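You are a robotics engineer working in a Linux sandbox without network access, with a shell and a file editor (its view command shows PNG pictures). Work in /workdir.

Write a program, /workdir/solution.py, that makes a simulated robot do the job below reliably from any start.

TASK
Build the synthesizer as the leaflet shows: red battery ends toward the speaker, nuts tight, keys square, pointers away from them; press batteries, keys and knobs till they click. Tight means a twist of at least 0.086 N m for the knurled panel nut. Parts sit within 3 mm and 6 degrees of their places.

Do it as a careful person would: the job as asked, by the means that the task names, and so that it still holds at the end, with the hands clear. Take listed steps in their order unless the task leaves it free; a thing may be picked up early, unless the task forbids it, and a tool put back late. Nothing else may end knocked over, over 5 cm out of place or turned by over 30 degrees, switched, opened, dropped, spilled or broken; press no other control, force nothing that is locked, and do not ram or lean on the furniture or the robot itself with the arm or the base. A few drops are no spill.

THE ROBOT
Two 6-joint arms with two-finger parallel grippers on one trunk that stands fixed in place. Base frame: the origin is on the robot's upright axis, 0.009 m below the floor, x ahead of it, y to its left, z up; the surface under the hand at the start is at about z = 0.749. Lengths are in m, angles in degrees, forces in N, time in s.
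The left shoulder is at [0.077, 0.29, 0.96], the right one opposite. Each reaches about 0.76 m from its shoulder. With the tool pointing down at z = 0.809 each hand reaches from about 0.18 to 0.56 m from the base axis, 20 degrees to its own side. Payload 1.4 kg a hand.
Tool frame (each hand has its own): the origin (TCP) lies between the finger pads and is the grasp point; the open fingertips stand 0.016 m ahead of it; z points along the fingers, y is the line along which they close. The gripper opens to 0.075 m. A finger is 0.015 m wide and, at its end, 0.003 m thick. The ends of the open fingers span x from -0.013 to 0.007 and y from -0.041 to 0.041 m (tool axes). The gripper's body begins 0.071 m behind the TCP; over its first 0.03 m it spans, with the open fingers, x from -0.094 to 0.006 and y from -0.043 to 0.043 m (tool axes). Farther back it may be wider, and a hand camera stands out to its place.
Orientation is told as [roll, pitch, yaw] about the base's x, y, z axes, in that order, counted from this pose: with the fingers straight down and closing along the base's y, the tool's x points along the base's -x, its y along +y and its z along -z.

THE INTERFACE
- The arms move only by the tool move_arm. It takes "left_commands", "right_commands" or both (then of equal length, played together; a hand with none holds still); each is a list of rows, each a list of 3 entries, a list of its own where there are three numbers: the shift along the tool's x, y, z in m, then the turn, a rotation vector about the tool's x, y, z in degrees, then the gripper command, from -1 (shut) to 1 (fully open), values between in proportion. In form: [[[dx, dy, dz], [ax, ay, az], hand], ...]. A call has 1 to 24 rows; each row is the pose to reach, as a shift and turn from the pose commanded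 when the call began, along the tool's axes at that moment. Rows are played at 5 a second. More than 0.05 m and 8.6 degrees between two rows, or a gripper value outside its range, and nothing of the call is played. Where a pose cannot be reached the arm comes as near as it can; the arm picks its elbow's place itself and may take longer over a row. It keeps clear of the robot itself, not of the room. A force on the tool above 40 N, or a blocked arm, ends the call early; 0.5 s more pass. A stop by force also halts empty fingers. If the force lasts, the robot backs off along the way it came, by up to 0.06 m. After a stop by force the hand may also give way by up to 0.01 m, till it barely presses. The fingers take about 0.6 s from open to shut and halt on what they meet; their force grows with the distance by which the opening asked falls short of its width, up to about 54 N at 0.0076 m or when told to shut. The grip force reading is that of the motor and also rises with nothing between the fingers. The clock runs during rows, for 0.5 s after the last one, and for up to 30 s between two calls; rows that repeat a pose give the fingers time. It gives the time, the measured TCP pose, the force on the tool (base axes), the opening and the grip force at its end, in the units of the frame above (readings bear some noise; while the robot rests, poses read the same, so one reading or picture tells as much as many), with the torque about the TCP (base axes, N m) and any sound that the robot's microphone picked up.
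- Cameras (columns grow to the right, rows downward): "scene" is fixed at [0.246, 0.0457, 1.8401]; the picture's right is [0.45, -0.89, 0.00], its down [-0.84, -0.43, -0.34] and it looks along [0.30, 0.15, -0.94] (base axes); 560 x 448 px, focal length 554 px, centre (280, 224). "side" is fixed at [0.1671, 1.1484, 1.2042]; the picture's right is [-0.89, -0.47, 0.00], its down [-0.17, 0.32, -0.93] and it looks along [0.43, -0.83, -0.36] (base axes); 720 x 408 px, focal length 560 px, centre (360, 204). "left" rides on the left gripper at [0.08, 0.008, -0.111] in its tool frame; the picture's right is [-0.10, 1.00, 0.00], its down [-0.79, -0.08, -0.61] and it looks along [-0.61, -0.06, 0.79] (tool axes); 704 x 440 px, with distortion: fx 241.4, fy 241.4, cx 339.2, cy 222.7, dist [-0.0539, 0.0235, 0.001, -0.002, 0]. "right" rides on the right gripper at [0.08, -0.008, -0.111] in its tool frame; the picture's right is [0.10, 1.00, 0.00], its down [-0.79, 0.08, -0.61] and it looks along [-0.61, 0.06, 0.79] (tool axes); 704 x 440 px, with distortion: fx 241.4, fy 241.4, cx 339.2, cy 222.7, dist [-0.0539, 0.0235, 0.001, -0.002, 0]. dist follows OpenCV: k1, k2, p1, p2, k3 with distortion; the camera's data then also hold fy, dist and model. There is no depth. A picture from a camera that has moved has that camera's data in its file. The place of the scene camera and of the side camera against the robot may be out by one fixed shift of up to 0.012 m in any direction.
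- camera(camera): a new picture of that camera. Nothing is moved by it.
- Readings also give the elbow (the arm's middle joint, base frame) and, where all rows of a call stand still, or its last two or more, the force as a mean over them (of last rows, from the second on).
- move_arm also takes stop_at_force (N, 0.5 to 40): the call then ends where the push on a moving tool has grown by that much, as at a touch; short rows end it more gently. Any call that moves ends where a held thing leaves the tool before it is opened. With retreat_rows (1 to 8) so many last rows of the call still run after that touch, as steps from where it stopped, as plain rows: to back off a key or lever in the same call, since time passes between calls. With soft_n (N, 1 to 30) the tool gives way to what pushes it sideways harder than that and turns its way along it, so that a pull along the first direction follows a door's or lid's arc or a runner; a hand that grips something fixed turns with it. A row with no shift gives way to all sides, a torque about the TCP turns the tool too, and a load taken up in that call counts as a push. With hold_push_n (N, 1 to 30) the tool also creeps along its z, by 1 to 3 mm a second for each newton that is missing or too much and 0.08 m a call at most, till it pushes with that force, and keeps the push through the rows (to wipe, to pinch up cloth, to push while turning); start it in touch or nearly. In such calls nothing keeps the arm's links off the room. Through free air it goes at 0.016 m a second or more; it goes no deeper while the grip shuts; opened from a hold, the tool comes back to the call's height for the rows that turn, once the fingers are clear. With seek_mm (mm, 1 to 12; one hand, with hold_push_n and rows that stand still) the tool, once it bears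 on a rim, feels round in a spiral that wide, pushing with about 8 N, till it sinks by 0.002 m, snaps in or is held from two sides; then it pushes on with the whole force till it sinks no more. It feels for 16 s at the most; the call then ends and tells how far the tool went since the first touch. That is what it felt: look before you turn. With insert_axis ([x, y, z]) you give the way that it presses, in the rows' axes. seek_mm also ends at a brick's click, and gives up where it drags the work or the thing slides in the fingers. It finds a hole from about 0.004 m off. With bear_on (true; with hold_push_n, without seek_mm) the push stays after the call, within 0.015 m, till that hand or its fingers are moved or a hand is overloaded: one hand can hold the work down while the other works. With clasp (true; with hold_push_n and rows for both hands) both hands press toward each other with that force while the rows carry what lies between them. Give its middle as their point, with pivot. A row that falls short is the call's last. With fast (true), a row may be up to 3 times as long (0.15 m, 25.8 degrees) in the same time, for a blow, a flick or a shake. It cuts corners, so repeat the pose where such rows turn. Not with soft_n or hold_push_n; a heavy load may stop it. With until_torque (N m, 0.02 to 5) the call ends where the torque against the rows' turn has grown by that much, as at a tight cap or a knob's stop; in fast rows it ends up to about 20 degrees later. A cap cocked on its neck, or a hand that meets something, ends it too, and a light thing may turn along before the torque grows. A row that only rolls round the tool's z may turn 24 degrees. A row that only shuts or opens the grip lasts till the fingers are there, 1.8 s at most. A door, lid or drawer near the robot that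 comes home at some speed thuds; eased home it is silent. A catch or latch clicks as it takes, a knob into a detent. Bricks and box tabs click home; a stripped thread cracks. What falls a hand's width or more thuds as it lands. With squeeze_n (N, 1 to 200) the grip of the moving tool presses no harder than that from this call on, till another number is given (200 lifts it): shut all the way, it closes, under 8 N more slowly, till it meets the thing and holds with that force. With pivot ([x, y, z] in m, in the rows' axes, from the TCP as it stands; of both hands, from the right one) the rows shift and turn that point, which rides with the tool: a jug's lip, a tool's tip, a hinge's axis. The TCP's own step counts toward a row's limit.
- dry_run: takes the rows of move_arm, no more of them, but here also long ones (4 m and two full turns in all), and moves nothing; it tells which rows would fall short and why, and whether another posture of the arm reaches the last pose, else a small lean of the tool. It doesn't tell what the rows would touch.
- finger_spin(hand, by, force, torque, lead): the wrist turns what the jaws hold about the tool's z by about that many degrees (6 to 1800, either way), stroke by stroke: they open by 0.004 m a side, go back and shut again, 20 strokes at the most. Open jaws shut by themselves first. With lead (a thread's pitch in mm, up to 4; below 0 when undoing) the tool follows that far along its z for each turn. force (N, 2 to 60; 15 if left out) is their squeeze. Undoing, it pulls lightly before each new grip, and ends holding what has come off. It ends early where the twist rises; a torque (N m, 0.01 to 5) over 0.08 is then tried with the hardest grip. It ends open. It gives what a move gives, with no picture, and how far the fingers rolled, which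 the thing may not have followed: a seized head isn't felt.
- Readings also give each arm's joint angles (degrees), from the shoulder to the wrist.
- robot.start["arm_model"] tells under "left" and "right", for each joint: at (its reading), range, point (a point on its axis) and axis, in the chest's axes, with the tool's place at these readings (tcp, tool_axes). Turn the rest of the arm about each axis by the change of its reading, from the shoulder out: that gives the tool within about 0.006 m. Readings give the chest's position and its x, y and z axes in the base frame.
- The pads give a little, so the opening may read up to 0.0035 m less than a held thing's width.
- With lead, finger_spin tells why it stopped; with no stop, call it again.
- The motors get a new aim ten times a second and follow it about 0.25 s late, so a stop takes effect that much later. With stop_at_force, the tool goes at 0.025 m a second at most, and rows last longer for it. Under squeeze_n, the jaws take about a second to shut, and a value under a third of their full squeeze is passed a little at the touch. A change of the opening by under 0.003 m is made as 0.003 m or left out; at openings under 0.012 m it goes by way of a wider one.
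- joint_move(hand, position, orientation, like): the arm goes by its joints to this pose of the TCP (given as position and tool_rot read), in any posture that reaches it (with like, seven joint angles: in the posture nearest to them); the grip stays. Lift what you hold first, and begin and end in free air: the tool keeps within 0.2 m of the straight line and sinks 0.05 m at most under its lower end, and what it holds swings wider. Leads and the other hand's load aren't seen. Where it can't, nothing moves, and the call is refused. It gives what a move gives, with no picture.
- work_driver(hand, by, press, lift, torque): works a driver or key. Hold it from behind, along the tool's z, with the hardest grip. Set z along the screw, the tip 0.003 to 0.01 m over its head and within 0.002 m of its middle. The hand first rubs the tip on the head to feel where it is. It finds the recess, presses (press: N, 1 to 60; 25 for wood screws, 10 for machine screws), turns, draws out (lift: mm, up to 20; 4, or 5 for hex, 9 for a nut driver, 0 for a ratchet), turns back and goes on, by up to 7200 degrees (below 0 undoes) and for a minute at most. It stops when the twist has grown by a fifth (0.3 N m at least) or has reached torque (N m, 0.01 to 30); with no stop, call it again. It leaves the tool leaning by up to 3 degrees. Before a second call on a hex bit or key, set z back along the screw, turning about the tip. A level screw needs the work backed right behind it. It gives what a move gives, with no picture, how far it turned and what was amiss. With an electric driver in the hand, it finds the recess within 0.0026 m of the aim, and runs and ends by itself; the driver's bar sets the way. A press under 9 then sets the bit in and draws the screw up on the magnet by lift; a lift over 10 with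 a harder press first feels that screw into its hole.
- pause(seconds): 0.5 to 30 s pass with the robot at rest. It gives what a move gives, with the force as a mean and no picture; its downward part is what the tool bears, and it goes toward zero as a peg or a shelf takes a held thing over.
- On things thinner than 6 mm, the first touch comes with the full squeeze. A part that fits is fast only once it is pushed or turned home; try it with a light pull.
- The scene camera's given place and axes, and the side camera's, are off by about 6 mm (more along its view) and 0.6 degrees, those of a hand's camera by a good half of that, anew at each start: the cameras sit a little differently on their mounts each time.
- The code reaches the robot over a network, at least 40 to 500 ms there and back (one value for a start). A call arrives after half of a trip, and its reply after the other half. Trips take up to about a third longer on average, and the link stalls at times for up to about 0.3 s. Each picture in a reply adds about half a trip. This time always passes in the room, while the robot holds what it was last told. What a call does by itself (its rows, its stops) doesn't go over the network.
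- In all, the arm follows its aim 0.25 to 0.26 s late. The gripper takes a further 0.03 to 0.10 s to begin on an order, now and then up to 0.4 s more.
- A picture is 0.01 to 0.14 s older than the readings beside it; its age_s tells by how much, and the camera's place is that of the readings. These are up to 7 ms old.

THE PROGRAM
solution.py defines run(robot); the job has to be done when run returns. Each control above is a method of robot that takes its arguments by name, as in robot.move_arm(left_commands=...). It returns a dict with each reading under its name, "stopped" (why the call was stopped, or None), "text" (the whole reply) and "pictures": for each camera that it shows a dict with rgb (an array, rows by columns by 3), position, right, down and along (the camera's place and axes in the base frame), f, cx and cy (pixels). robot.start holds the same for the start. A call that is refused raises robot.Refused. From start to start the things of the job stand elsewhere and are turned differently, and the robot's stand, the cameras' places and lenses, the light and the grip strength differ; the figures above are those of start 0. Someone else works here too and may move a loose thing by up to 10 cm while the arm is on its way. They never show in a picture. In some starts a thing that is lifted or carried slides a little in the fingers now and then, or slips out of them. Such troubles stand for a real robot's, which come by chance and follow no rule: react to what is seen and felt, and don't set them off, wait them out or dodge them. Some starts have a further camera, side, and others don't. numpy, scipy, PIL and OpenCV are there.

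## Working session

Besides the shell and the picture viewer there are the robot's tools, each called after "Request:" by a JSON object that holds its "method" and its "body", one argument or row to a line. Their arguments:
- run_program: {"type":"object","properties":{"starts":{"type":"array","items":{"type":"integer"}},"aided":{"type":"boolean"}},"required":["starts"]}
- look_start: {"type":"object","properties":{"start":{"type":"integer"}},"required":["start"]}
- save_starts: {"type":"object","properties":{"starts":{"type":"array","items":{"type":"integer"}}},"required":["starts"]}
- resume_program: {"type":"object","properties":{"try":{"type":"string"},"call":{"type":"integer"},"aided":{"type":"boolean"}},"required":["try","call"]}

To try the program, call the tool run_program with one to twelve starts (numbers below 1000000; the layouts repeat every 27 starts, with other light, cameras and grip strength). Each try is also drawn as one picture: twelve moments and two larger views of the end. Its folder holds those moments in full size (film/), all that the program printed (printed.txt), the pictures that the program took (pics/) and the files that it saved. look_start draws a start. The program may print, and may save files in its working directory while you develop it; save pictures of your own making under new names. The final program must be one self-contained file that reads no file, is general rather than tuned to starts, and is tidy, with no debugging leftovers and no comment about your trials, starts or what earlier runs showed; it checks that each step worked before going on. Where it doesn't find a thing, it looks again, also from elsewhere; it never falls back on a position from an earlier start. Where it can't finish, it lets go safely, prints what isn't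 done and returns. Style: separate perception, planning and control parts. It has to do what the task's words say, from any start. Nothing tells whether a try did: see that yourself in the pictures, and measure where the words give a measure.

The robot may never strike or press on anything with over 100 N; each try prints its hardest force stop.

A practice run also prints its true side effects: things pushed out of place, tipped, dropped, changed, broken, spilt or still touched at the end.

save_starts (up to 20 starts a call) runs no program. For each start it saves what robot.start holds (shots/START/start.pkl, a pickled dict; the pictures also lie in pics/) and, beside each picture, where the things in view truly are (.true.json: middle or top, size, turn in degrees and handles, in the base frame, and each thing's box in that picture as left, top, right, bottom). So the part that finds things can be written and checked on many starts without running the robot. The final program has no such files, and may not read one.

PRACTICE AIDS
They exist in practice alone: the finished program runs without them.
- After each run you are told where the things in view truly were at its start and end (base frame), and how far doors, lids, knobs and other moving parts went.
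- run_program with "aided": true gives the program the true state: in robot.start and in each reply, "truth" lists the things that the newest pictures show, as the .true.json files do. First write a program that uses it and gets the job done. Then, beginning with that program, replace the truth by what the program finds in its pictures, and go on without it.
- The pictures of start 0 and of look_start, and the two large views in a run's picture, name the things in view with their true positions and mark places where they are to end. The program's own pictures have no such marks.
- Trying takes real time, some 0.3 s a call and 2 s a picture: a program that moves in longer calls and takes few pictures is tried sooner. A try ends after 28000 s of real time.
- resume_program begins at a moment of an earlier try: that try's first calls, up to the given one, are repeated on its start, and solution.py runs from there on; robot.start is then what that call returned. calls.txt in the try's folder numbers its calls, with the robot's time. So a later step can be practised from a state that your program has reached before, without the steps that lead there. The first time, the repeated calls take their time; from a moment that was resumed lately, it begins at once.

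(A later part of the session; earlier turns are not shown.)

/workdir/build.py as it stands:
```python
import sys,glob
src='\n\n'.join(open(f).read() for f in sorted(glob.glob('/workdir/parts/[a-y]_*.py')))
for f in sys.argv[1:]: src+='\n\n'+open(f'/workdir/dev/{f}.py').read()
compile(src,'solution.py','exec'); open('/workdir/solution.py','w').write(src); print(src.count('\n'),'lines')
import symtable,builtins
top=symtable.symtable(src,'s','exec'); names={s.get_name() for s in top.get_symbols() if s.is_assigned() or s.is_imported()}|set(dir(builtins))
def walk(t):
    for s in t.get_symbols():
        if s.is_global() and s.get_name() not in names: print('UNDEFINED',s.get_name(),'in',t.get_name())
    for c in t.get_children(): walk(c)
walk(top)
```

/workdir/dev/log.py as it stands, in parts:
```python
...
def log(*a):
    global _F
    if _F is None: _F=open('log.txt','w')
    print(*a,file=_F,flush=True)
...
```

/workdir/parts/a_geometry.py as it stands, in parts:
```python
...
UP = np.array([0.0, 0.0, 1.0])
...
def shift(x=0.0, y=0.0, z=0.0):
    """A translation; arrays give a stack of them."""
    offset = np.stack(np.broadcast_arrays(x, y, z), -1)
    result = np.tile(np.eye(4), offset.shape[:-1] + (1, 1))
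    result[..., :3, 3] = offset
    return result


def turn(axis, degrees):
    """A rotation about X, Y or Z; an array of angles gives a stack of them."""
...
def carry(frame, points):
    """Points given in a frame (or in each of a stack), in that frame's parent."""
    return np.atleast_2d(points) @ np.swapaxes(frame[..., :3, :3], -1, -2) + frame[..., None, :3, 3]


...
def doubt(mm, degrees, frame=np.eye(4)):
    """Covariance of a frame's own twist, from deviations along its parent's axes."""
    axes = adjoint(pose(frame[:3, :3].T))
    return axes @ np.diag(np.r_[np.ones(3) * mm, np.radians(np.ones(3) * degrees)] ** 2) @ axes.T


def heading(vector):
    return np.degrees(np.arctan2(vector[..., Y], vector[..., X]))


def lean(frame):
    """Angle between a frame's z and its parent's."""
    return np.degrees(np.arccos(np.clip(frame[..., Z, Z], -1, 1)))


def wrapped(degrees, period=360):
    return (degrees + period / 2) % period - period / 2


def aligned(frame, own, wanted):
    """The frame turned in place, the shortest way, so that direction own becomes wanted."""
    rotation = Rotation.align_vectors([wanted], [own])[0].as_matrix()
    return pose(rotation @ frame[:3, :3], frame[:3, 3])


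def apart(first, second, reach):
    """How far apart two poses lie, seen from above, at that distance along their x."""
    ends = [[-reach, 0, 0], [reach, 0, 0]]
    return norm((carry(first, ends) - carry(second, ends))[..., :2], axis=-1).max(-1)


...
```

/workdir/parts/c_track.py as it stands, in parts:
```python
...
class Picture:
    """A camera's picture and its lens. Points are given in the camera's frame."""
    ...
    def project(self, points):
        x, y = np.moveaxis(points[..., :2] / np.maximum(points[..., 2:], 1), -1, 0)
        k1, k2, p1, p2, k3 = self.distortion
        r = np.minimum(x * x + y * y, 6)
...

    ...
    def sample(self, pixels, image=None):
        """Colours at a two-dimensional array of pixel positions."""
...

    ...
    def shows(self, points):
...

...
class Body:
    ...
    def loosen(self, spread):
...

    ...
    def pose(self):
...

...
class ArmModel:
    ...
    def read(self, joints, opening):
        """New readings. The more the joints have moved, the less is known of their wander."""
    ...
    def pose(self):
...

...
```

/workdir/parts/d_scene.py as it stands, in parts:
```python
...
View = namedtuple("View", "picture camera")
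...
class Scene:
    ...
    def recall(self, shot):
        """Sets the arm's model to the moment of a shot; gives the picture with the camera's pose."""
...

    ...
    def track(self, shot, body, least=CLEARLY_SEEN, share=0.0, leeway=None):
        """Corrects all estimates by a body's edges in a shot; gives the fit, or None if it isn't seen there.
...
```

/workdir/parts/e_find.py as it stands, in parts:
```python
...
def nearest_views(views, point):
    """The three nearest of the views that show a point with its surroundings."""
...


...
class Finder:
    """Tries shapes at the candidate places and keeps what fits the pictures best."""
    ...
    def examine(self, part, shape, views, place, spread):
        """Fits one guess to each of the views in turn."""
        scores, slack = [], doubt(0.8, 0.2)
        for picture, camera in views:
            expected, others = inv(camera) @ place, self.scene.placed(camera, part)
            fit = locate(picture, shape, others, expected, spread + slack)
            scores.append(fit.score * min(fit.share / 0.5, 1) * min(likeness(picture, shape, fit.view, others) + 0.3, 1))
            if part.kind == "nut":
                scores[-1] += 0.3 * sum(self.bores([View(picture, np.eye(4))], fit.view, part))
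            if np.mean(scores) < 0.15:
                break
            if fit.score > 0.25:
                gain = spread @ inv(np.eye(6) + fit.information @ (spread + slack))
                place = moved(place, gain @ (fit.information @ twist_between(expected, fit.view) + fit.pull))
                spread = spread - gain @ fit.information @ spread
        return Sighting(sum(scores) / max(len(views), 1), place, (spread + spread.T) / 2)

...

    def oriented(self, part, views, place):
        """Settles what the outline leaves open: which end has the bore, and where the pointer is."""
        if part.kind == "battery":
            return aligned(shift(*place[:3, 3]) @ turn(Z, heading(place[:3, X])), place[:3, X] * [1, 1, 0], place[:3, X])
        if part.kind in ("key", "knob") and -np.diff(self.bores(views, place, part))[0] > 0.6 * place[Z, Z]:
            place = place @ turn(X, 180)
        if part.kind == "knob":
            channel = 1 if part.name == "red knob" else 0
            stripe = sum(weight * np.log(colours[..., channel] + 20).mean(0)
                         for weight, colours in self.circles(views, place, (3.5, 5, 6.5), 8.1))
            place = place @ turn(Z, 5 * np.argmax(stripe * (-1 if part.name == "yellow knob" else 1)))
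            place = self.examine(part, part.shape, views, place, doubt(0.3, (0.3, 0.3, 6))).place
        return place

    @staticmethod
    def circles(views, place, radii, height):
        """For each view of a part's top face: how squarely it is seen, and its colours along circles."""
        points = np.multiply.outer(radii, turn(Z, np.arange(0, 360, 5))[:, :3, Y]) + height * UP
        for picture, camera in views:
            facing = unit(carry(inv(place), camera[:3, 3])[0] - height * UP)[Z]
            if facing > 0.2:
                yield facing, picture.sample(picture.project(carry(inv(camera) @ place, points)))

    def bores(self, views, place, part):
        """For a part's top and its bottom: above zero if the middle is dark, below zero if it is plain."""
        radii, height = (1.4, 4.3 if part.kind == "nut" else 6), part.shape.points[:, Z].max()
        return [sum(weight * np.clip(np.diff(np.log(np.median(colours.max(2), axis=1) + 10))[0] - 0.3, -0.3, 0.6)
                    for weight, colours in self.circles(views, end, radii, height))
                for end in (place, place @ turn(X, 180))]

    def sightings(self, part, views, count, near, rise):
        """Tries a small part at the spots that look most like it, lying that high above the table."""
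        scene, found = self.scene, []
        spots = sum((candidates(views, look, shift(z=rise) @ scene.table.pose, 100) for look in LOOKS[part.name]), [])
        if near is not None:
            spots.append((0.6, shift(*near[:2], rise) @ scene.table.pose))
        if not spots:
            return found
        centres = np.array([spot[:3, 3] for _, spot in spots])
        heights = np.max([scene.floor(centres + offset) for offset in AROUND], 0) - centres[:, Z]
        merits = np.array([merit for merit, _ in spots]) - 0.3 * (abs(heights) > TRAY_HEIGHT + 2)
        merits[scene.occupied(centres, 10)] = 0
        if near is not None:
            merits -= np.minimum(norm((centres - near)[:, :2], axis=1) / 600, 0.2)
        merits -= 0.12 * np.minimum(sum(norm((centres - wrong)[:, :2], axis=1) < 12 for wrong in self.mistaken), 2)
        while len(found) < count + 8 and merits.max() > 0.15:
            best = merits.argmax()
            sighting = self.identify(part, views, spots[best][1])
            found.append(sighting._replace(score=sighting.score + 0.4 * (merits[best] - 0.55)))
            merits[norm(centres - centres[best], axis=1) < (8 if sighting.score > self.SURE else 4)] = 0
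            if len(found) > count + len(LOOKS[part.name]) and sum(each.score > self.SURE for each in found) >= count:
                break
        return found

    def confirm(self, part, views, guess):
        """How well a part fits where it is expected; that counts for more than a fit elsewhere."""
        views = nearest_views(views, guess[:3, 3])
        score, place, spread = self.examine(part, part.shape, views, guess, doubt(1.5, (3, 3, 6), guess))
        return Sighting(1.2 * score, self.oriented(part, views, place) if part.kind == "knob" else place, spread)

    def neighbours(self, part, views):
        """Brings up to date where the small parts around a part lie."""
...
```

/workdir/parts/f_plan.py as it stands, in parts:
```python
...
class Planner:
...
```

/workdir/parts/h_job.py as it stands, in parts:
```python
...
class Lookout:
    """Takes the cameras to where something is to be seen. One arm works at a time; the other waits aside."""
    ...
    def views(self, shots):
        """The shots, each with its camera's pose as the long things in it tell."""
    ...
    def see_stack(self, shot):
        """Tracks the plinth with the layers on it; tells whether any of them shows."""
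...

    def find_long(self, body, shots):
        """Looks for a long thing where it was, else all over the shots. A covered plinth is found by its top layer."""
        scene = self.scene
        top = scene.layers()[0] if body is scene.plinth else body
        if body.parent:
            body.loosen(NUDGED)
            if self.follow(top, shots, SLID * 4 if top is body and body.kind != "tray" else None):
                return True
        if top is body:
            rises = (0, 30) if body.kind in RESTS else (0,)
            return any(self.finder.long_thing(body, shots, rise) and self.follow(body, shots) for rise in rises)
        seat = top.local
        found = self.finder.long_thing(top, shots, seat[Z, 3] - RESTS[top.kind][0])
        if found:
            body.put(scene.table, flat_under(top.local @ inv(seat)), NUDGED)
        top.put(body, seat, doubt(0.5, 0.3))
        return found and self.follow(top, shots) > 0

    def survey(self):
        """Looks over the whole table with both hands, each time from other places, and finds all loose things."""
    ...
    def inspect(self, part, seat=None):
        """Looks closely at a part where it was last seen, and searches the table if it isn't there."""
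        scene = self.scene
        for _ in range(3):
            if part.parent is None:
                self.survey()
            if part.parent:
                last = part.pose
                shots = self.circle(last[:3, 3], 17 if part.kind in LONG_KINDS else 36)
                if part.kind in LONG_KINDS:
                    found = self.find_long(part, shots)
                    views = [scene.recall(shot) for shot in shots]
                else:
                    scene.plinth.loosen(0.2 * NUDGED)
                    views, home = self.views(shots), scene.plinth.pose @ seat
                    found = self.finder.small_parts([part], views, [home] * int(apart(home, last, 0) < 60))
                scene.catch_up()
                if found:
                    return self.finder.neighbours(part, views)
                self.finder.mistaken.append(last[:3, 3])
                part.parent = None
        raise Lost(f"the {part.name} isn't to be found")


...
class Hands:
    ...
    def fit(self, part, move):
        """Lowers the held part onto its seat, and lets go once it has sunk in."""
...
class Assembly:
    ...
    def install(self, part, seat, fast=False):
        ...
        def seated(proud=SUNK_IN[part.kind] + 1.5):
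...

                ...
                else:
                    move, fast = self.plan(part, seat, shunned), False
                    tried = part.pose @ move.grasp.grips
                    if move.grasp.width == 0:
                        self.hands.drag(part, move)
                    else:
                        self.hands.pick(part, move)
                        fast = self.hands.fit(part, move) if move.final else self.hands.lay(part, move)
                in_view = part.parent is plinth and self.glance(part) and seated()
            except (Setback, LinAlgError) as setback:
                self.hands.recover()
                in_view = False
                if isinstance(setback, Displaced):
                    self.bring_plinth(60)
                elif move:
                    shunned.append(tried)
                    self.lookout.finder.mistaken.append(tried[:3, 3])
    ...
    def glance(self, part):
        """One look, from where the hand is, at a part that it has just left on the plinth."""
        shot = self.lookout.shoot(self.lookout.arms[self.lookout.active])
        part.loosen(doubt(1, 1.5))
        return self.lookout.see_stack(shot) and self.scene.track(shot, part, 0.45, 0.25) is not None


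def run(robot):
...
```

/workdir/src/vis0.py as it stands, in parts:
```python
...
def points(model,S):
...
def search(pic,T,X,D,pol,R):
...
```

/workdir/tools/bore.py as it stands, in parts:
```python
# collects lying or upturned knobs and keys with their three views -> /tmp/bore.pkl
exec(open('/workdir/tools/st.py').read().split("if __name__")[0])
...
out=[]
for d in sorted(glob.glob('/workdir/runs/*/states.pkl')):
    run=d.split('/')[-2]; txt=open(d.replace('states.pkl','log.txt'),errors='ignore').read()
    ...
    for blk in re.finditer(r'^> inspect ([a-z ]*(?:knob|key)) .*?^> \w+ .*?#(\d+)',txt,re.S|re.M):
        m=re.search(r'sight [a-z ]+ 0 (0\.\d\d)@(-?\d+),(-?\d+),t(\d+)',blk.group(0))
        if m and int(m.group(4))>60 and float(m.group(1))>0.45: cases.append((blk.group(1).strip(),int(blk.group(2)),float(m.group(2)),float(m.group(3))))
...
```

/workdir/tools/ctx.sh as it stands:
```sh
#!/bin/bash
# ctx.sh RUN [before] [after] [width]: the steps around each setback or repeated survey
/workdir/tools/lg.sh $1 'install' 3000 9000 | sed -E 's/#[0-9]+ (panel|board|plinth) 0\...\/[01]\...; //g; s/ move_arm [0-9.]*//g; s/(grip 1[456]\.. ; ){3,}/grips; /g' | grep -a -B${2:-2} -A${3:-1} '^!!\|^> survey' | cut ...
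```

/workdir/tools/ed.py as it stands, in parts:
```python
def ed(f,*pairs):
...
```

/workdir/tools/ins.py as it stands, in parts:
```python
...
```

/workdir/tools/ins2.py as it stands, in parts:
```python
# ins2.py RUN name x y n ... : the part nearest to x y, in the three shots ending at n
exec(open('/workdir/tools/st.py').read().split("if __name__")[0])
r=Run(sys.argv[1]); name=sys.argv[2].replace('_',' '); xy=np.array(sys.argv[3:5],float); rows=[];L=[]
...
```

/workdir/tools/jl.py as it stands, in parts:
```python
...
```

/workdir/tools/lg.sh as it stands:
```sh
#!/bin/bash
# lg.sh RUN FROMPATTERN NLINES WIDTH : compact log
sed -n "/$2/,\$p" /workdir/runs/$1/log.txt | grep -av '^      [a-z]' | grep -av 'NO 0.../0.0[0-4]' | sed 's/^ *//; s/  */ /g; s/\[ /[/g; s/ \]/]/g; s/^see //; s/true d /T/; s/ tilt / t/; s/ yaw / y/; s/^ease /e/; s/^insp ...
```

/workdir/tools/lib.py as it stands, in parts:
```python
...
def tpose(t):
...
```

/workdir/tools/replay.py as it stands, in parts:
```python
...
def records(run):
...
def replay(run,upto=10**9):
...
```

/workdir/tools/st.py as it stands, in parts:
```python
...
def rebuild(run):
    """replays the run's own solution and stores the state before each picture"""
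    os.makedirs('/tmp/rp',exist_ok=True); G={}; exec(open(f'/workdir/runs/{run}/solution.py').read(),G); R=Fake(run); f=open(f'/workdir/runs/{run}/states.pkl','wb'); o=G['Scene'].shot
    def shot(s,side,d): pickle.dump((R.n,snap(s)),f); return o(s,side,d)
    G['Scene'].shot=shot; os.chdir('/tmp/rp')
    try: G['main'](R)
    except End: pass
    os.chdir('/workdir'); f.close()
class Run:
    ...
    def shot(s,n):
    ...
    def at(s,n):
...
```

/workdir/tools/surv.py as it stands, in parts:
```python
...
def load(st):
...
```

View /tmp/a.png

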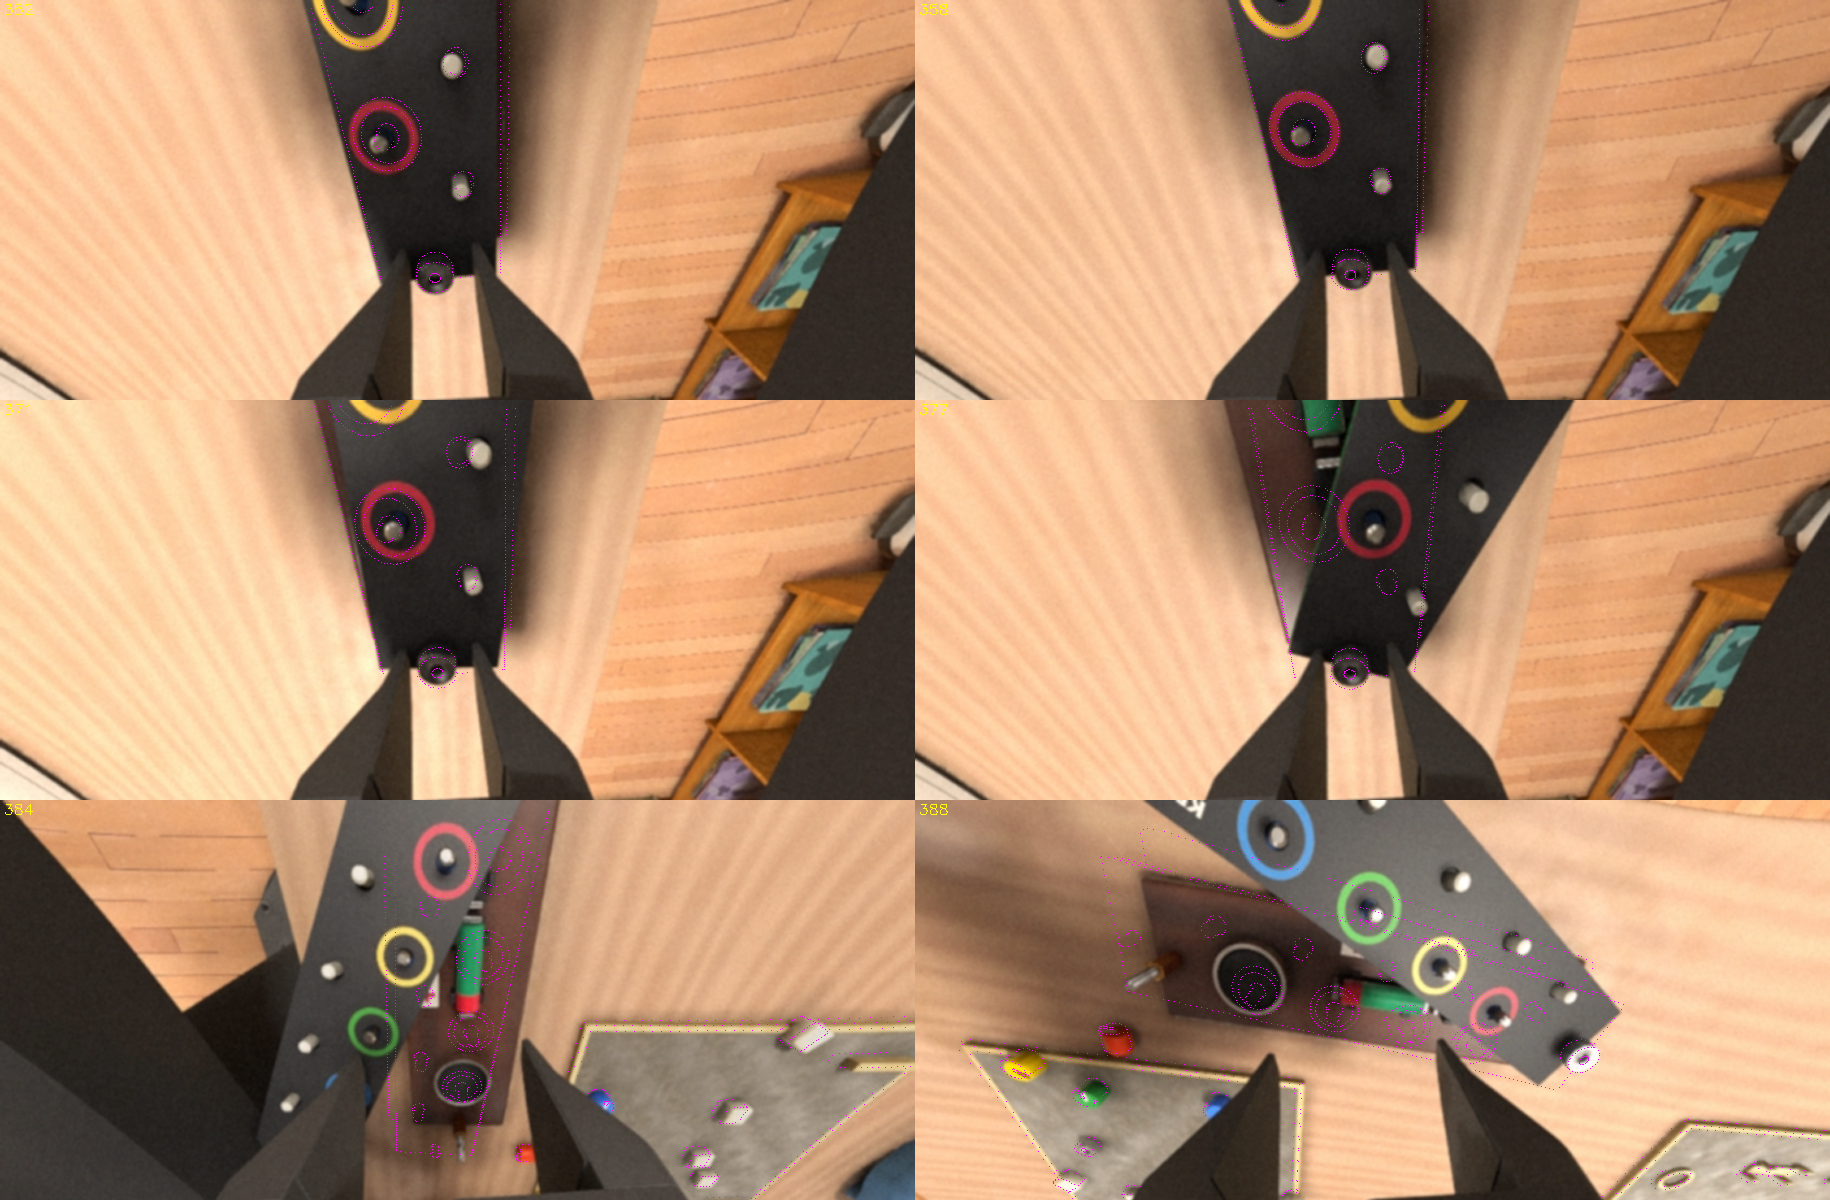

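```bash
cd /workdir && grep -a -c "push_home False" runs/02*/log.txt | grep -v ':0' ; cat tools/ed.py; cat > /tmp/e.py <<'EOF'
exec(open('tools/ed.py').read())
ed('e_find', ('    def oriented(self','    @staticmethod\n    def circles'), '''    def oriented(self, part, views, place):
        """Settles what the outline leaves open: which end is red or has the bore, and where the pointer is."""
        if part.kind == "battery":
            end_for_end = place @ shift(-12.7) @ turn(Z, 180)
            if self.redness(views, end_for_end) > self.redness(views, place) + 0.25:
                place = end_for_end
            return aligned(shift(*place[:3, 3]) @ turn(Z, heading(place[:3, X])), place[:3, X] * [1, 1, 0], place[:3, X])
        if part.kind in ("key", "knob"):
            likely = 0.3 * UP + 0.06 * part.pose[:3, Z]
            place = max(place, place @ turn(X, 180), key=lambda end: (
                likely @ end[:3, Z] - self.bore(views, end, part) + (part.kind == "knob") * self.stripe(views, end, part).max()))
        if part.kind == "knob":
            place = place @ turn(Z, 5 * self.stripe(views, place, part).argmax())
            place = self.examine(part, part.shape, views, place, doubt(0.3, (0.3, 0.3, 6))).place
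        return place

    @staticmethod
    def redness(views, place):
        """How red the front end of a battery at this place shows."""
        ends = [(picture, carry(inv(camera) @ place, [[15, 0, 2], [18, 0, 2], [21, 0, 2]])) for picture, camera in views]
        colours = [picture.sample(picture.project(end)[None])[0] * picture.shows(end)[:, None] for picture, end in ends]
        return sum(np.log((red + 25) / (green + 25)).mean() for red, green, _ in map(np.transpose, colours)) / max(len(views), 1)

''',
('    def bores(self','    def sightings'), '''    def bore(self, views, end, part):
        """Above zero if the middle of this end of a part is dark, below zero if it is plain."""
        radii, top = (1.4, 4.3 if part.kind == "nut" else 6), part.shape.points[:, Z].max()
        gain, heights = (3, top + np.linspace(-2.2, 2.2, 5)) if part.kind == "key" else (1, [top])
        return max(sum(weight * np.clip(gain * np.diff(np.log(np.median(colours.max(2), axis=1) + 10))[0] - 0.3, -0.3, 0.6)
                       for weight, colours in self.circles(views, end, radii, height)) for height in heights)

    def stripe(self, views, end, knob):
        """For each direction on this end of a knob: above zero if it shows the pointer."""
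        channel, sign = int(knob.name == "red knob"), -1 if knob.name == "yellow knob" else 1
        rings = [(weight, sign * np.log(colours[..., channel] + 20).mean(0))
                 for weight, colours in self.circles(views, end, (3.5, 5, 6.5), 8.1)]
        return sum((weight * (ring - np.median(ring) - 0.5) for weight, ring in rings), np.zeros(72))

''',
'''                scores[-1] += 0.3 * sum(self.bores([View(picture, np.eye(4))], fit.view, part))''',
'''                ends = fit.view @ turn(X, [0, 180])
                scores[-1] += 0.3 * sum(self.bore([View(picture, np.eye(4))], end, part) for end in ends)''',
'''self.oriented(part, views, place) if part.kind == "knob" else place, spread)''',
'''self.oriented(part, views, place) if part.kind in ("knob", "battery") else place, spread)''')
ed('h_job','''        for _ in range(3):
            if part.parent is None:
                self.survey()''','''        for attempt in range(4):
            if part.parent is None:
                self.survey()''',
'''                if found:
                    return self.finder.neighbours(part, views)
                self.finder.mistaken.append(last[:3, 3])
                part.parent = None
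''','''                if not found:
                    self.finder.mistaken.append(last[:3, 3])
                    part.parent = None
                elif attempt or apart(part.pose, last, 0) < 50:
                    return self.finder.neighbours(part, views)
''',
'''                in_view = part.parent is plinth and self.glance(part) and seated()''',
'''                in_view = part.parent is plinth and (fast or move) and self.glance(part) and seated()''',
'''        part.loosen(doubt(1, 1.5))
        return self.lookout.see_stack(shot) and self.scene.track(shot, part, 0.45, 0.25) is not None''',
'''        part.loosen(doubt(1, 1.5))
        if not self.lookout.see_stack(shot) or not self.scene.track(shot, part, 0.45, 0.25):
            return False
        return part.kind != "battery" or self.lookout.finder.redness([self.scene.recall(shot)], part.pose) > 0.35''')
EOF
python /tmp/e.py; grep -n "bores" parts/* tools/*.py dev/*.py
```

```text
runs/026_start75/log.txt:3
def ed(f,*pairs):
    p=f'/workdir/parts/{f}.py' if '/' not in f else f'/workdir/{f}.py'; s=open(p).read()
    for a,b in zip(pairs[::2],pairs[1::2]):
        if isinstance(a,tuple): i=s.index(a[0]); j=s.index(a[1],i+1) if a[1] else len(s); s=s[:i]+b+s[j:]
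        else:
            assert s.count(a)==1,(s.count(a),a); s=s.replace(a,b)
    open(p,'w').write(s)
tools/ins.py:12:    print(a,[f'{s.score:.2f}@{s.place[:3,3].round()} t{lean(s.place):.0f} b{np.round(Lk.finder.bores(V,s.place,part),2)}' for s in F],f'{time.time()-t0:.1f}s')
tools/ins2.py:9:    print(a,[f'{s.score:.2f}@{s.place[:3,3].round()} t{lean(s.place):.0f} h{heading(s.place[:3,0]):.0f} b{np.round(Lk.finder.bores(V,s.place,part),2)}' for s in F],f'{time.time()-t0:.1f}s')
```

```bash
cd /workdir && sed -i 's/ b{np.round(Lk.finder.bores(V,s.place,part),2)}//' tools/ins.py tools/ins2.py && cat tools/lib.py | head -20 && python build.py log job && cat > /tmp/b4.py <<'EOF'
exec(open('/workdir/tools/st.py').read().split("if __name__")[0])
import re,glob
D=pickle.load(open('/tmp/bore.pkl','rb'))
def pic(d): p=Picture.__new__(Picture); p.__dict__=d; return p
r=Run('026_start75'); F=Finder(r.sc)
for i,(run,n,name,place,V,ch) in enumerate(D):
    V=[View(pic(d),c) for d,c in V]; part=[b for b in r.sc.parts if b.name==name][0]
    e=[-F.bore(V,end,part)+(part.kind=='knob')*F.stripe(V,end,part).max() for end in (place,place@turn(X,180))]
    print(i,name[:3],f'{e[0]-e[1]:+.2f}',end='; ')
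print()
for d in sorted(glob.glob('/workdir/runs/*/states.pkl')):
    run=d.split('/')[-2]; txt=open(d.replace('states.pkl','log.txt'),errors='ignore').read(); r=Run(run); s=run; ev=[]
    for blk in re.finditer(r'^> (inspect|fit) ([a-z ]*(?:knob|key|battery)) .*?(?=^> \w+ .*?#(\d+))',txt,re.S|re.M):
        name,n=blk.group(2).strip(),int(blk.group(3))
        if blk.group(1)=='fit':
            if name!='battery' or 'sits' not in blk.group(0): continue
            k=max(k for k in r.S if k<=n); sh=r.at(k); sc=r.sc; part=[b for b in sc.batteries if b.parent is sc.plinth]; part=max(part,key=lambda b:b.local[0,3])
            s+=f' G{Finder.redness([sc.recall(sh)],part.pose):.2f}'; continue
        m=re.search(r'sight [a-z ]+ 0 (0\.\d\d)@(-?\d+),(-?\d+),t(\d+)',blk.group(0))
        if not m or 'survey' in blk.group(0) or n>1100: continue
        ns=[k for k in r.S if k<=n][-3:]; r.at([k for k in r.S if k>n][0]); sc=r.sc; S=[r.shot(k) for k in ns]
        part=min([b for b in sc.parts if b.name==name],key=lambda b:norm(b.pose[:2,3]-[float(m.group(2)),float(m.group(3))]))
        Lk=Lookout(None,sc,Planner(sc)); V=nearest_views(Lk.views(S),part.pose[:3,3]); F=Lk.finder; place=part.pose
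        if name=='battery': s+=f' R{F.redness(V,place):.2f}/{F.redness(V,place@shift(-12.7)@turn(Z,180)):.2f}'
        elif lean(place)<60:
            e=[-F.bore(V,end,part)+(part.kind=='knob')*F.stripe(V,end,part).max() for end in (place,place@turn(X,180))]; ev.append((round(e[0]-e[1],2),name[:3],n))
    print(s,' '.join(f'{a:.2f}{b}#{c}' for a,b,c in sorted(ev)[:2]),flush=True)
EOF
python /tmp/b4.py
```

```text
import os; os.environ['OPENBLAS_NUM_THREADS']='1'
import sys,glob,pickle,time,json; sys.path[:0]=['/workdir/tools']
for _f in sorted(glob.glob('/workdir/parts/[a-y]_*.py')): exec(compile(open(_f).read(),_f,'exec'))
from mont import mont; import truth
cv2.setNumThreads(1); np.set_printoptions(precision=2,suppress=True,linewidth=170)
Picture.rgb=property(lambda s:s.smooth.clip(0,255).astype(np.uint8))
def draw(sc,shot,s=2,bodies=None,crop=None):
    im=cv2.resize(shot.picture.rgb,None,fx=s,fy=s,interpolation=cv2.INTER_CUBIC); C=inv(sc.cameras[shot.side].pose); U=[]
    for b in bodies or sc.trays+sc.parts:
        if b.parent is None: continue
        o=Outline(shot.picture,b.shape,C@b.pose,sc.placed(inv(C),b),3/s)
        if len(o.points): u=((o.in_picture(C@b.pose)[0]+.5)*s).astype(int); im[u[:,1],u[:,0]]=(255,0,255); U.append(u)
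    if crop and U: u=np.vstack(U); a=np.maximum(u.min(0)-crop,0); e=u.max(0)+crop; im=im[a[1]:e[1],a[0]:e[0]]
    return im
def tpose(t):
    T=shift(*np.multiply(t['centre'],1000))@turn(Z,t['yaw']); k=t['name'].split()[-1]
    return T@{'plinth':shift(z=-33),'board':shift(z=-12),'panel':shift(z=-1.5)}.get(k,np.eye(4))
def chips(sc,views,shape,place,n=3,size=96,mm=22,without=None,dots=True):
    V=[v for v in views if v.picture.shows(carry(inv(v.camera),place[:3,3])).all()]; V=sorted(V,key=lambda v:norm(v.camera[:3,3]-place[:3,3]))[:n]; out=[]
    for p,c in V:
2302 lines
0 gre +0.08; 1 red -0.36; 2 red +0.37; 3 blu +0.48; 4 key -0.03; 5 yel -0.20; 6 red -0.04; 7 yel -0.11; 8 yel -0.11; 9 red -0.22; 10 red -2.36; 11 red +0.34; 12 red +0.33; 13 red +0.38; 14 red -0.57; 15 red +0.44; 16 yel -0.12; 17 key -0.69; 18 key +0.49; 19 key -1.50; 20 key +0.20; 21 red +0.60; 22 blu -0.53; 23 key -0.13; 24 red -0.19; 
023_start37 R0.39/0.06 G0.65 R0.58/-0.02 G0.55 0.65key#849 0.69key#898
023_start40 R0.80/-0.10 R0.82/-0.08 G0.66 G0.64 0.54key#808 0.57yel#667
023_start41 R0.26/-0.03 G0.67 R0.49/-0.07 G0.63 0.57gre#607 0.57key#724
023_start42 R0.62/-0.09 R0.63/0.12 G0.68 R0.49/0.10 G0.39 0.67key#644 0.71key#697
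023_start49 R0.55/-0.27 R0.85/0.02 G0.60 R0.54/0.01 G0.52 0.53key#951 0.67key#849
025_start44 R0.71/0.17 G0.48 R0.77/0.12 G0.76 
025_start50 R0.53/-0.06 G0.58 R0.43/-0.19 G0.48 0.65key#1026 0.69key#814
025_start51 R0.76/0.04 G0.80 R0.62/0.09 G0.39 0.38yel#555 0.68yel#534
025_start52 R0.71/0.01 G0.66 R0.88/-0.02 G0.95 0.38yel#580 0.47yel#561
025_start53 R0.37/-0.05 R0.36/-0.14 R0.39/-0.09 R0.37/-0.12 R0.41/-0.07 R0.41/-0.08 R0.00/0.00 
025_start55 R0.38/-0.18 R0.54/-0.16 R0.45/-0.11 R0.89/-0.01 G0.88 R0.93/-0.11 G0.78 0.53yel#626 0.57key#928
025_start63 R0.56/-0.05 G0.58 R0.94/-0.05 G0.85 0.00key#899 0.54blu#747
026_start107 R0.50/0.00 R0.62/0.14 G0.80 R1.00/0.17 G0.75 0.64key#680 0.64key#729
026_start44 R0.72/0.17 G0.49 R0.79/0.13 G0.85 0.62key#832 0.64key#781
026_start53 R0.40/-0.05 R0.36/-0.13 R0.40/-0.09 R0.35/-0.12 R0.76/0.01 G0.69 R0.87/0.01 G0.70 0.65key#748 0.65key#803
026_start71 R0.77/0.13 G0.56 R0.83/0.07 G0.75 0.37yel#652 0.62key#867
026_start75 R1.17/-0.05 R0.11/1.19 G-0.12 R1.10/-0.12 G1.06 0.60yel#962 0.62red#788
026_start76 R0.69/-0.23 R0.87/0.14 G0.73 R0.68/0.12 G0.39 0.33yel#658 0.57yel#640
026_start80 R0.28/-0.07 R0.38/0.03 G0.25 R0.67/0.04 G0.54 0.63key#676 0.63key#730
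026_start82 R0.34/-0.18 G0.01 R0.65/-0.03 G0.59 0.65key#723 0.67key#773
026_start90 R0.86/-0.08 G0.82 G0.30 0.55yel#642 0.58key#896
026_start98 R0.66/0.02 G0.35 R0.79/-0.02 G0.84 0.64key#876 0.64key#948
```

```bash
cd /workdir && cat > /tmp/e.py <<'EOF'
exec(open('tools/ed.py').read())
ed('e_find','self.redness(views, place) + 0.25','self.redness(views, place) + 0.15','0.3 * UP + 0.06 * part','0.3 * UP + 0.03 * part',
'yield facing, picture','yield (facing - 0.2) / 0.75, picture')
ed('h_job','''        return part.kind != "battery" or self.lookout.finder.redness([self.scene.recall(shot)], part.pose) > 0.35''',
'''        views = [self.scene.recall(shot)]
        return part.kind != "battery" or apart(self.lookout.finder.oriented(part, views, part.pose), part.pose, 0) < 1''')
EOF
python /tmp/e.py; grep -n -A6 "^def apart" parts/a_geometry.py; sed -i 's/^for d in sorted(glob.*/for d in []:/' /tmp/b4.py; python /tmp/b4.py; bash tools/ctx.sh 026_start53 2 1 420 | head -20;  bash tools/ctx.sh 026_start90 2 1 420 | head -30
```

```text
112:def apart(first, second, reach):
113-    """How far apart two poses lie, seen from above, at that distance along their x."""
114-    ends = [[-reach, 0, 0], [reach, 0, 0]]
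115-    return norm((carry(first, ends) - carry(second, ends))[..., :2], axis=-1).max(-1)
116-
117-
118-def flat_under(frame):
0 gre +0.08; 1 red -0.24; 2 red +0.29; 3 blu +0.35; 4 key -0.06; 5 yel -0.16; 6 red -0.02; 7 yel -0.08; 8 yel -0.06; 9 red -0.14; 10 red -2.38; 11 red +0.21; 12 red +0.26; 13 red +0.31; 14 red -0.42; 15 red +0.35; 16 yel -0.10; 17 key -0.68; 18 key +0.28; 19 key -1.51; 20 key +0.19; 21 red +0.49; 22 blu -0.43; 23 key -0.10; 24 red -0.11; 
> inspect battery #69 t139; sight battery 0 0.73@643,547,t1 -0.13@701,655,t0; in table [642.5 547. 15.2] [75.9 -0.9 -0.][T[-5.5 6. 5.3] y0.9 t9]; 
> pick battery Move(8.4 left w50 t45 x0 relay to [400. 300. 762.] 30) #75 t152; #77 battery 0.70/0.90; e8 [-2. -0.8 -7.] ; e8 [0.3 1.6 3.3] ; #81 battery 0.73/0.91; 
!! pick Setback the fingers don't get around the battery #85; 
> inspect battery #87 t177; sight battery 0 0.67@643,546,t1 -0.07@720,650,t13; in table [642.7 546.4 15.2] [75.6 -0.6 0.][T[-5.3 5.4 5.3] y0.6 t9]; 
> pick battery Move(12.5 left w50 t45 x0 relay to [400. 300. 762.] 30) #93 t187; #95 battery 0.72/0.91; e8 [1.4 1.5 3.] ; e8 [1.5 1.3 3.8] ; e8 [-2.3 -1.6 -5.1] ; #99 battery 0.77/0.90; # 100 the force on the tool passed its limit at 40 N (the readings []; 
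!! pick Setback stopped in row 12 (left hand): the force on the tool passed its limit at 40 N (the readings are from after the stop); the commanded pose is now the measured one #100; 
> inspect battery #102 t209; sight battery 0 0.62@643,546,t0 0.00@714,646,t15; in table [642.9 546. 15.3] [75.3 -0. 0.][T[-5.1 5. 5.3] y0.3 t9]; 
> pick battery Move(16.6 left w50 t45 x0 relay to [400. 300. 762.] 30) #110 t220; #112 battery 0.73/0.91; #115 battery 0.75/0.92; e8 [1.1 -1.5 4.7] ; 
!! pick Setback the fingers don't get around the battery #118; 
> inspect battery #120 t241; sight battery 0 0.55@645,547,t2 -0.01@716,648,t13; in table [645.2 546.8 13.1] [76.5 -1.8 0.][T[-2.8 5.8 3.2] y1.5 t9]; 
--
> inspect yellow knob #620 t1432; sight yellow knob 0 0.83@385,-40,t89; in table [385.4 -39.9 9.2] [84.7 -24.9 -89.1][T[-1.6 0.1 2.7] y0.7 t86]; 
> pick yellow knob Move(4.9 right w18 t60 x3 relay to [448. -132. 769.] 0) #626 t1442; #628 knob NO 0.11/0.09; 
!! pick Setback the yellow knob isn't where it was #628; 
> inspect yellow knob #630 t1451; sight yellow knob 0 0.80@384,-8,t90 0.14@386,-28,t90; in table [384.4 -8.2 9.] [-118.6 17.6 89.5][T[-2.6 0.8 2.5] y1.4 t88]; sits False [43.8 50.1 -54.2 90.3 3.8 -23.9] [T[-2.6 0.8 2.5] y1.4 t88]; 
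> install battery #98 t206; 
> inspect battery #98 t206; 
> survey #98 t206; sight speaker 0 0.81@411,418,t0 0.18@462,482,t55; sight battery 0 0.39@445,511,t0 0.13@520,-320,t0; sight battery 14 0.22@711,509,t9 0.16@669,482,t18; sight red knob 0 0.68@332,-45,t0 0.09@463,-275,t0; sight yellow knob 0 0.85@463,-275,t0 0.12@226,448,t90; sight green knob 0 0.76@510,-326,t0 0.06@386,-284,t89; sight blue knob 0 0.79@386,-284,t90 0.14@349,-147,t0; sight key 0 0.83@565,-163,t0 0.80@4
> pick battery Move(0.4 left w14 t5 x-1 final to [345. 144. 766.] -90) #146 t290; #148 battery 0.75/0.88; e8 [-1.1 0.2 -1.8] ; #152 battery 0.62/0.89; e8 [2.6 0.8 2.9] ; e8 [1.1 -0.1 3.1] ; e8 [1.7 0.4 4.] ; e8 [2.8 1.1 4.8] ; grip 13.2 ; 
--
> inspect circuit board #196 t408; in table [672. 420.6 13.6] [-111.4 -2.5 0.5][T[10. 1.6 1.2] y0.6 t3]; 
> pick circuit board Move(6.8 left w6 t40 x3 relay to [496. 108. 737.] -120) #202 t419; e8 [1.4 -0.4 2.8] ; e8 [-0.2 -0.3 2.9] ; e8 [-0.8 0.1 -3.5] ; grip 0.0 ; 
!! pick Setback the circuit board isn't well between the fingers #210; 
> inspect circuit board #212 t441; in table [686.2 424.5 13.3] [-112.2 -2.5 0.6][T[10.2 1.5 2.] y-0.2 t3]; 
--
> inspect key #772 t1761; sight key 0 0.79@405,-33,t0 0.14@395,150,t90; in table [404.6 -33. 6.2] [46.4 0.1 -0.2][T[9.6 0. 0.8] y0.4 t0]; 
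> pick key Move(0.5 left w18 t0 x0 final to [330. 217. 800.] -1) #778 t1770; #780 key 0.79/1.00; #782 key 0.74/1.00; e8 [3.2 -2.2 6.] ; e8 [4.2 -3.1 7.8] ; e8 [4.4 -4. 9.5] ; 
!! pick Setback the fingers don't get around the key #785; 
> inspect key #787 t1791; sight key 0 0.71@402,-31,t0 0.08@363,62,t90; in table [402.5 -31.1 6.2] [45.4 0.2 -0.1][T[9.5 -0.1 0.8] y-1.6 t0]; 
--
> inspect key #814 t1847; sight key 0 0.74@475,-36,t0 0.26@426,-52,t1; in table [474.8 -36. 6.2] [20.8 0.2 0.][T[8.8 0. 0.7] y179.8 t0]; 
> pick key Move(2.9 right w18 t0 x0 relay to [328. -48. 743.] 90) #820 t1857; #823 key 0.75/1.00; e8 [-1.7 -1.8 -3.6] ; #827 key 0.71/1.00; e8 [2.5 0.8 6.3] ; e8 [3.8 1.8 8.5] ; e8 [5.8 1.9 10.5] ; 
!! pick Setback the fingers don't get around the key #830; 
> inspect key #832 t1893; sight key 0 0.72@475,-36,t0 0.20@423,-59,t0; in table [474.8 -36.3 6.3] [21. -0.1 0.1][T[8.8 -0.3 0.8] y-180.0 t0]; 
```

```bash
cd /workdir && cat tools/blk.py; python tools/blk.py 026_start90 783 828 ; python tools/jl.py 026_start90 779 786; python tools/jl.py 026_start90 824 831;  bash tools/ctx.sh 026_start44 1 0 420;  bash tools/ctx.sh 026_start98 1 0 420
```

```text
# blk.py RUN n : hand pose after call n and its nearest points to things
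exec(open('/workdir/tools/st.py').read().split("if __name__")[0])
for a in sys.argv[1:]:
    if 'start' in a: r=Run(a); continue
    n=int(a); k=[k for k in r.S if k<n][-1]; sh=r.at(k); sc=r.sc; sc.readings=r.R[n-1][2]; sc.catch_up(); arm=sc.arms[sh.side]; T=arm.pose
    P,_=hand_points(arm.opening); W=carry(T,P); G={'table':W[:,2]-sc.table.pose[2,3]}
    for i,b in enumerate(sc.known()): G[b.name+str(i)]=b.shape.distance(carry(inv(b.pose),W),40)
    print(n,sh.side,T[:3,3].round(),'x',T[:3,0],'z',T[:3,2],arm.reading.round(),sc.readings[sh.side+'_wrist_force'],sc.readings[sh.side+'_ft_torque'])
    for nm,g in G.items():
        if g.min()<30: print('   ',nm,*[f'{g[m].min():.1f}@{P[m][g[m].argmin()].round()}' for m in (P[:,2]>-20,P[:,2]<-20)])
783 left [408. -35. 760.] x [-0.69 -0.72 -0.  ] z [ 0.01 -0.01 -1.  ] [-38.  59.  66.  56.   2. -85.] [0.0, -0.1, 1.4] [-0.01, -0.02, 0.01]
    table 8.9@[ 6. 18. 14.] 44.3@[  5.  26. -21.]
    right tray1 1.5@[  0. -17.  14.] 36.3@[  5.  26. -21.]
    plinth2 29.8@[-6. 20.  0.] 35.9@[-15.  25. -21.]
    circuit board6 27.6@[-6. 20.  0.] 26.2@[  6.  34. -40.]
    front panel7 28.7@[-6. 20.  0.] 24.1@[  6.  38. -50.]
    key15 1.7@[-5. 15. 14.] 31.7@[  5.  26. -21.]
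    key17 24.3@[-29. -21. -13.] 32.3@[-36. -16. -21.]
828 right [478. -36. 761.] x [-0.36  0.93 -0.  ] z [ 0.01  0.   -1.  ] [29. 60. 66. 55.  2. 95.] [0.7, 0.3, 2.6] [-0.01, 0.04, 0.0]
    table 9.5@[  6. -17.  14.] 44.9@[  5. -26. -21.]
    right tray1 2.4@[ -5. -17.  14.] 36.9@[  5. -26. -21.]
    key17 3.0@[ -5. -15.  14.] 32.1@[-36. -22. -21.]
779 1774.2 10 [20.3 -0.6 40.4] [-38.5  55.7  64.5  60.9   1.5 -85.2] [38.5, 55.7, 0.0, 64.5, 60.9, 88.5, 85.1] [399.  -31.3 798.4] [-0.1, 0.1, 0.4] ["left joints allow a turn about the tool's z of: [210.0, -30.0]"]
781 1778.2 16 [-2.6 -1.2 18.8] [-38.2  57.8  67.   57.3   1.6 -86. ] [38.2, 57.8, 0.0, 66.9, 57.4, 88.4, 86.1] [397.4 -27.1 771.9] [-1.3, 0.7, -0.2] ["left joints allow a turn about the tool's z of: [210.0, -30.0]"]
783 1782.2 16 [ 0.6 -0.9 16.7] [-38.3  59.4  66.3  55.5   1.7 -85.2] [38.3, 59.4, 0.0, 66.4, 55.4, 88.3, 85.2] [400.4 -31.1 761.2] [0.0, -0.1, 1.4] ["left joints allow a turn about the tool's z of: [210.0, -30.0]"]
784 1785.5 14 [0.3 1.8 1.6] [-38.4  59.   67.2  54.7   1.6 -85.3] [38.4, 59.0, 0.0, 67.3, 54.7, 88.4, 85.3] [399.9 -30.9 760.9] [-1.1, 1.3, 0.9] ["left joints allow a turn about the tool's z of: [210.0, -30.0]"]
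785 1789.0 14 [0.2 1.6 2. ] [-38.4  58.4  68.4  53.7   1.8 -85.3] [38.4, 58.4, 0.0, 68.4, 53.7, 88.2, 85.3] [398.8 -30.9 760.6] [-1.3, 0.3, 1.9] ["left joints allow a turn about the tool's z of: [210.0, -30.0]"]
786 1789.9 2 [0. 0. 0.] [-38.4  58.4  68.4  53.7   1.8 -85.3] [38.4, 58.4, 0.0, 68.4, 53.7, 88.2, 85.2] [398.8 -30.9 760.6] [-1.7, 1.0, 2.5] ["left joints allow a turn about the tool's z of: [210.0, -30.0]"]
824 1873.5 16 [-0.8  0.3 19.6] [29.2 58.7 65.2 56.9  2.2 95.4] [29.1, 58.7, 0.0, 65.2, 56.9, 92.2, 95.3] [463.7 -32.1 768.5] [-1.1, -0.6, -0.8] ["right joints allow a turn about the tool's z of: [20.0, -220.0]"]
825 1877.0 14 [ 0.   0.3 -0.5] [29.  58.9 65.4 56.9  2.2 95.2] [29.0, 58.9, 0.0, 65.4, 56.9, 92.2, 95.2] [462.9 -34.2 765.8] [-2.9, -1.2, 0.4] ["right joints allow a turn about the tool's z of: [20.0, -220.0]"]
826 1880.3 14 [ 0.2  0.6 -0.9] [29.1 58.8 64.8 56.8  2.1 95.5] [29.1, 58.8, 0.0, 64.9, 56.8, 92.1, 95.5] [466.  -31.  769.2] [1.8, 0.4, 0.2] ["right joints allow a turn about the tool's z of: [20.0, -220.0]"]
828 1884.3 16 [ 0.1 -0.4 16.4] [28.9 59.6 65.7 54.7  2.1 95.3] [29.0, 59.5, 0.0, 65.7, 54.7, 92.2, 95.4] [467.5 -31.6 759.4] [0.7, 0.3, 2.6] ["right joints allow a turn about the tool's z of: [20.0, -220.0]"]
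829 1887.7 14 [ 0.3 -1.2  1.8] [29.1 59.4 66.  54.4  2.4 95.7] [29.1, 59.4, 0.0, 66.0, 54.3, 92.4, 95.7] [467.7 -30.9 759.7] [-0.7, -0.8, 2.2] ["right joints allow a turn about the tool's z of: [20.0, -220.0]"]
830 1891.1 14 [ 0.1 -1.5  2. ] [29.  58.9 66.9 53.4  2.4 95.7] [29.0, 58.9, 0.0, 66.9, 53.4, 92.3, 95.6] [468.5 -31.4 759.7] [2.8, 1.5, 2.1] ["right joints allow a turn about the tool's z of: [20.0, -220.0]"]
831 1892.1 2 [-0.  0. -0.] [29.1 59.  66.8 53.5  2.4 95.6] [29.0, 59.0, 0.0, 66.9, 53.4, 92.4, 95.6] [468.  -31.1 759.4] [1.0, -0.1, 3.0] ["right joints allow a turn about the tool's z of: [20.0, -220.0]"]
> pick yellow knob Move(2.2 left w18 t10 x1 final to [428. 299. 814.] -76) #629 t1421; #631 knob 0.81/1.00; #633 knob 0.82/1.00; e8 [0.2 -1.1 3.8] ; 
!! pick Setback the fingers don't get around the yellow knob #636; 
> pick nut Move(0.8 left w18 t0 x0 final to [388. 388. 811.] -14) #306 t652; #308 nut 0.59/0.72; e8 [1.5 -0. 4.1] ; e8 [3.6 0. 3.4] ; #312 nut 0.69/0.72; e8 [2.4 -2.3 5.7] ; 
!! pick Setback the fingers don't get around the nut #315; 
```

```bash
cd /workdir && cat tools/kz.py; cat > tools/fin.py <<'EOF'
# fin.py PREFIX : last true poses of the parts relative to the panel
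exec(open('/workdir/tools/replay.py').read())
A=[]
for d in sorted(sum((glob.glob(f'/workdir/runs/{p}*/replies.pkl') for p in sys.argv[1:]),[])):
    run=d.split('/')[-2]; S,R=records(run); T=[r[2]['truth'] for r in R if not isinstance(r[2],str) and r[0]=='camera' and r[2].get('truth')][-4:]
    seen={}
    for t in T:
        P=[x for x in t if 'panel' in x['name'] and 'nut' not in x['name']]
        if not P: continue
        for x in t:
            p=carry(inv(tpose(P[0])),np.multiply(x['centre'],1000))[0]
            if abs(p[0])<130 and abs(p[1])<30 and p[2]>0 and ('knob' in x['name'] or 'key' in x['name']): seen[('knob' in x['name'],round(p[0]/20))]=(wrapped(x['yaw']-P[0]['yaw'],360 if 'knob' in x['name'] else 90),p[2])
    print(run,' '.join(f'{"K" if k[0] else "k"}{v[0]:+.1f}/{v[1]:.0f}' for k,v in sorted(seen.items())))
EOF
python tools/fin.py 023 025 026
```

```text
import pickle,sys
run,name=sys.argv[1:3]; ns=list(map(int,sys.argv[3:]))
f=open(f'runs/{run}/replies.pkl','rb'); pickle.load(f)
for n in range(1,max(ns)+1):
    nm,kw,r=pickle.load(f)
    if n in ns:
        T=r.get('truth') or []
        print(n,nm,r.get('heard'),[(t['centre'],t['yaw'],t['tilt']) for t in T if (name in t['name'] and t['centre'][2]>0.785) or 'plinth' in t['name']], r.get('left_wrist_force'), r.get('right_wrist_force'))
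023_start37 k+0.0/12 k+0.0/12 k+0.0/12 k-3.0/12 k+0.0/12 K+1.0/12 K-2.0/12 K+0.0/12
023_start40 k+0.0/12 k-1.0/12 k+0.0/12 k+0.0/12 k+1.0/12 K-4.0/12 K+2.0/12 K+0.0/12
023_start41 k+1.0/14 k+0.0/12 k+0.0/12 k+0.0/12 k-3.0/14 K+0.0/12 K-2.0/12 K-1.0/12
023_start42 k-1.0/12 k+0.0/12 k-1.0/12 k+0.0/12 k+0.0/12 K+0.0/12 K+1.0/12 K+4.0/12
023_start49 k+0.0/12 k-1.0/12 k+0.0/12 k+0.0/12 k+0.0/12 K+0.0/12 K+1.0/12 K-1.0/12
025_start44 
025_start50 k+0.0/12 k+0.0/12 k+0.0/12 k+0.0/12 k+0.0/12 K+0.0/12 K+1.0/12 K-1.0/12
025_start51 k+0.0/12 k+0.0/12 k+0.0/12 k+0.0/12 k-2.0/12 K-1.0/12 K+2.0/12 K+1.0/12
025_start52 k+0.0/12 k+0.0/12 k+0.0/12 k+0.0/12 k-1.0/12 K+1.0/12 K+1.0/12 K+1.0/12
025_start53 
025_start55 k+0.0/12 k+0.0/12 k+0.0/12 k+0.0/12 k+0.0/12 K+1.0/12 K+1.0/12 K+0.0/12
025_start63 k+0.0/12 k+1.0/12 k+1.0/12 k+0.0/12 k+0.0/12 K+4.0/12 K+1.0/12 K+0.0/12
026_start107 k+1.0/12 k+1.0/12 k+1.0/12 k-4.0/12 k+1.0/12 K-2.0/12 K-1.0/12 K+1.0/12
026_start44 k+0.0/12 k+0.0/12 k+0.0/12 k-1.0/12 k+0.0/12 K+1.0/12 K+2.0/12 K-2.0/12
026_start53 k+1.0/12 k+0.0/12 k+1.0/12 k+1.0/12 k+0.0/12 K+0.0/12 K-1.0/12 K+1.0/12
026_start71 k+0.0/12 k+1.0/12 k+0.0/12 k+0.0/12 k+0.0/12 K+0.0/12 K+2.0/12 K+0.0/12
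026_start75 
026_start76 k+1.0/12 k+0.0/12 k+1.0/12 k+0.0/12 k+0.0/12 K+1.0/12 K-1.0/12 K+0.0/12
026_start80 k+1.0/12 k+1.0/12 k+1.0/12 k+2.0/12 K+1.0/12 K+0.0/12 K+1.0/12
026_start82 k+0.0/12 k+0.0/12 k+1.0/12 k+1.0/12 k-1.0/12 K+3.0/12 K+1.0/12 K+1.0/12
026_start90 k+0.0/12 k+1.0/12 k+1.0/12 k+1.0/12 k+1.0/12 K+3.0/12 K+3.0/12 K+0.0/12
026_start98 k+1.0/12 k+0.0/12 k+0.0/12 k+1.0/12 k+0.0/12 K+2.0/12 K+2.0/12 K-2.0/12
```

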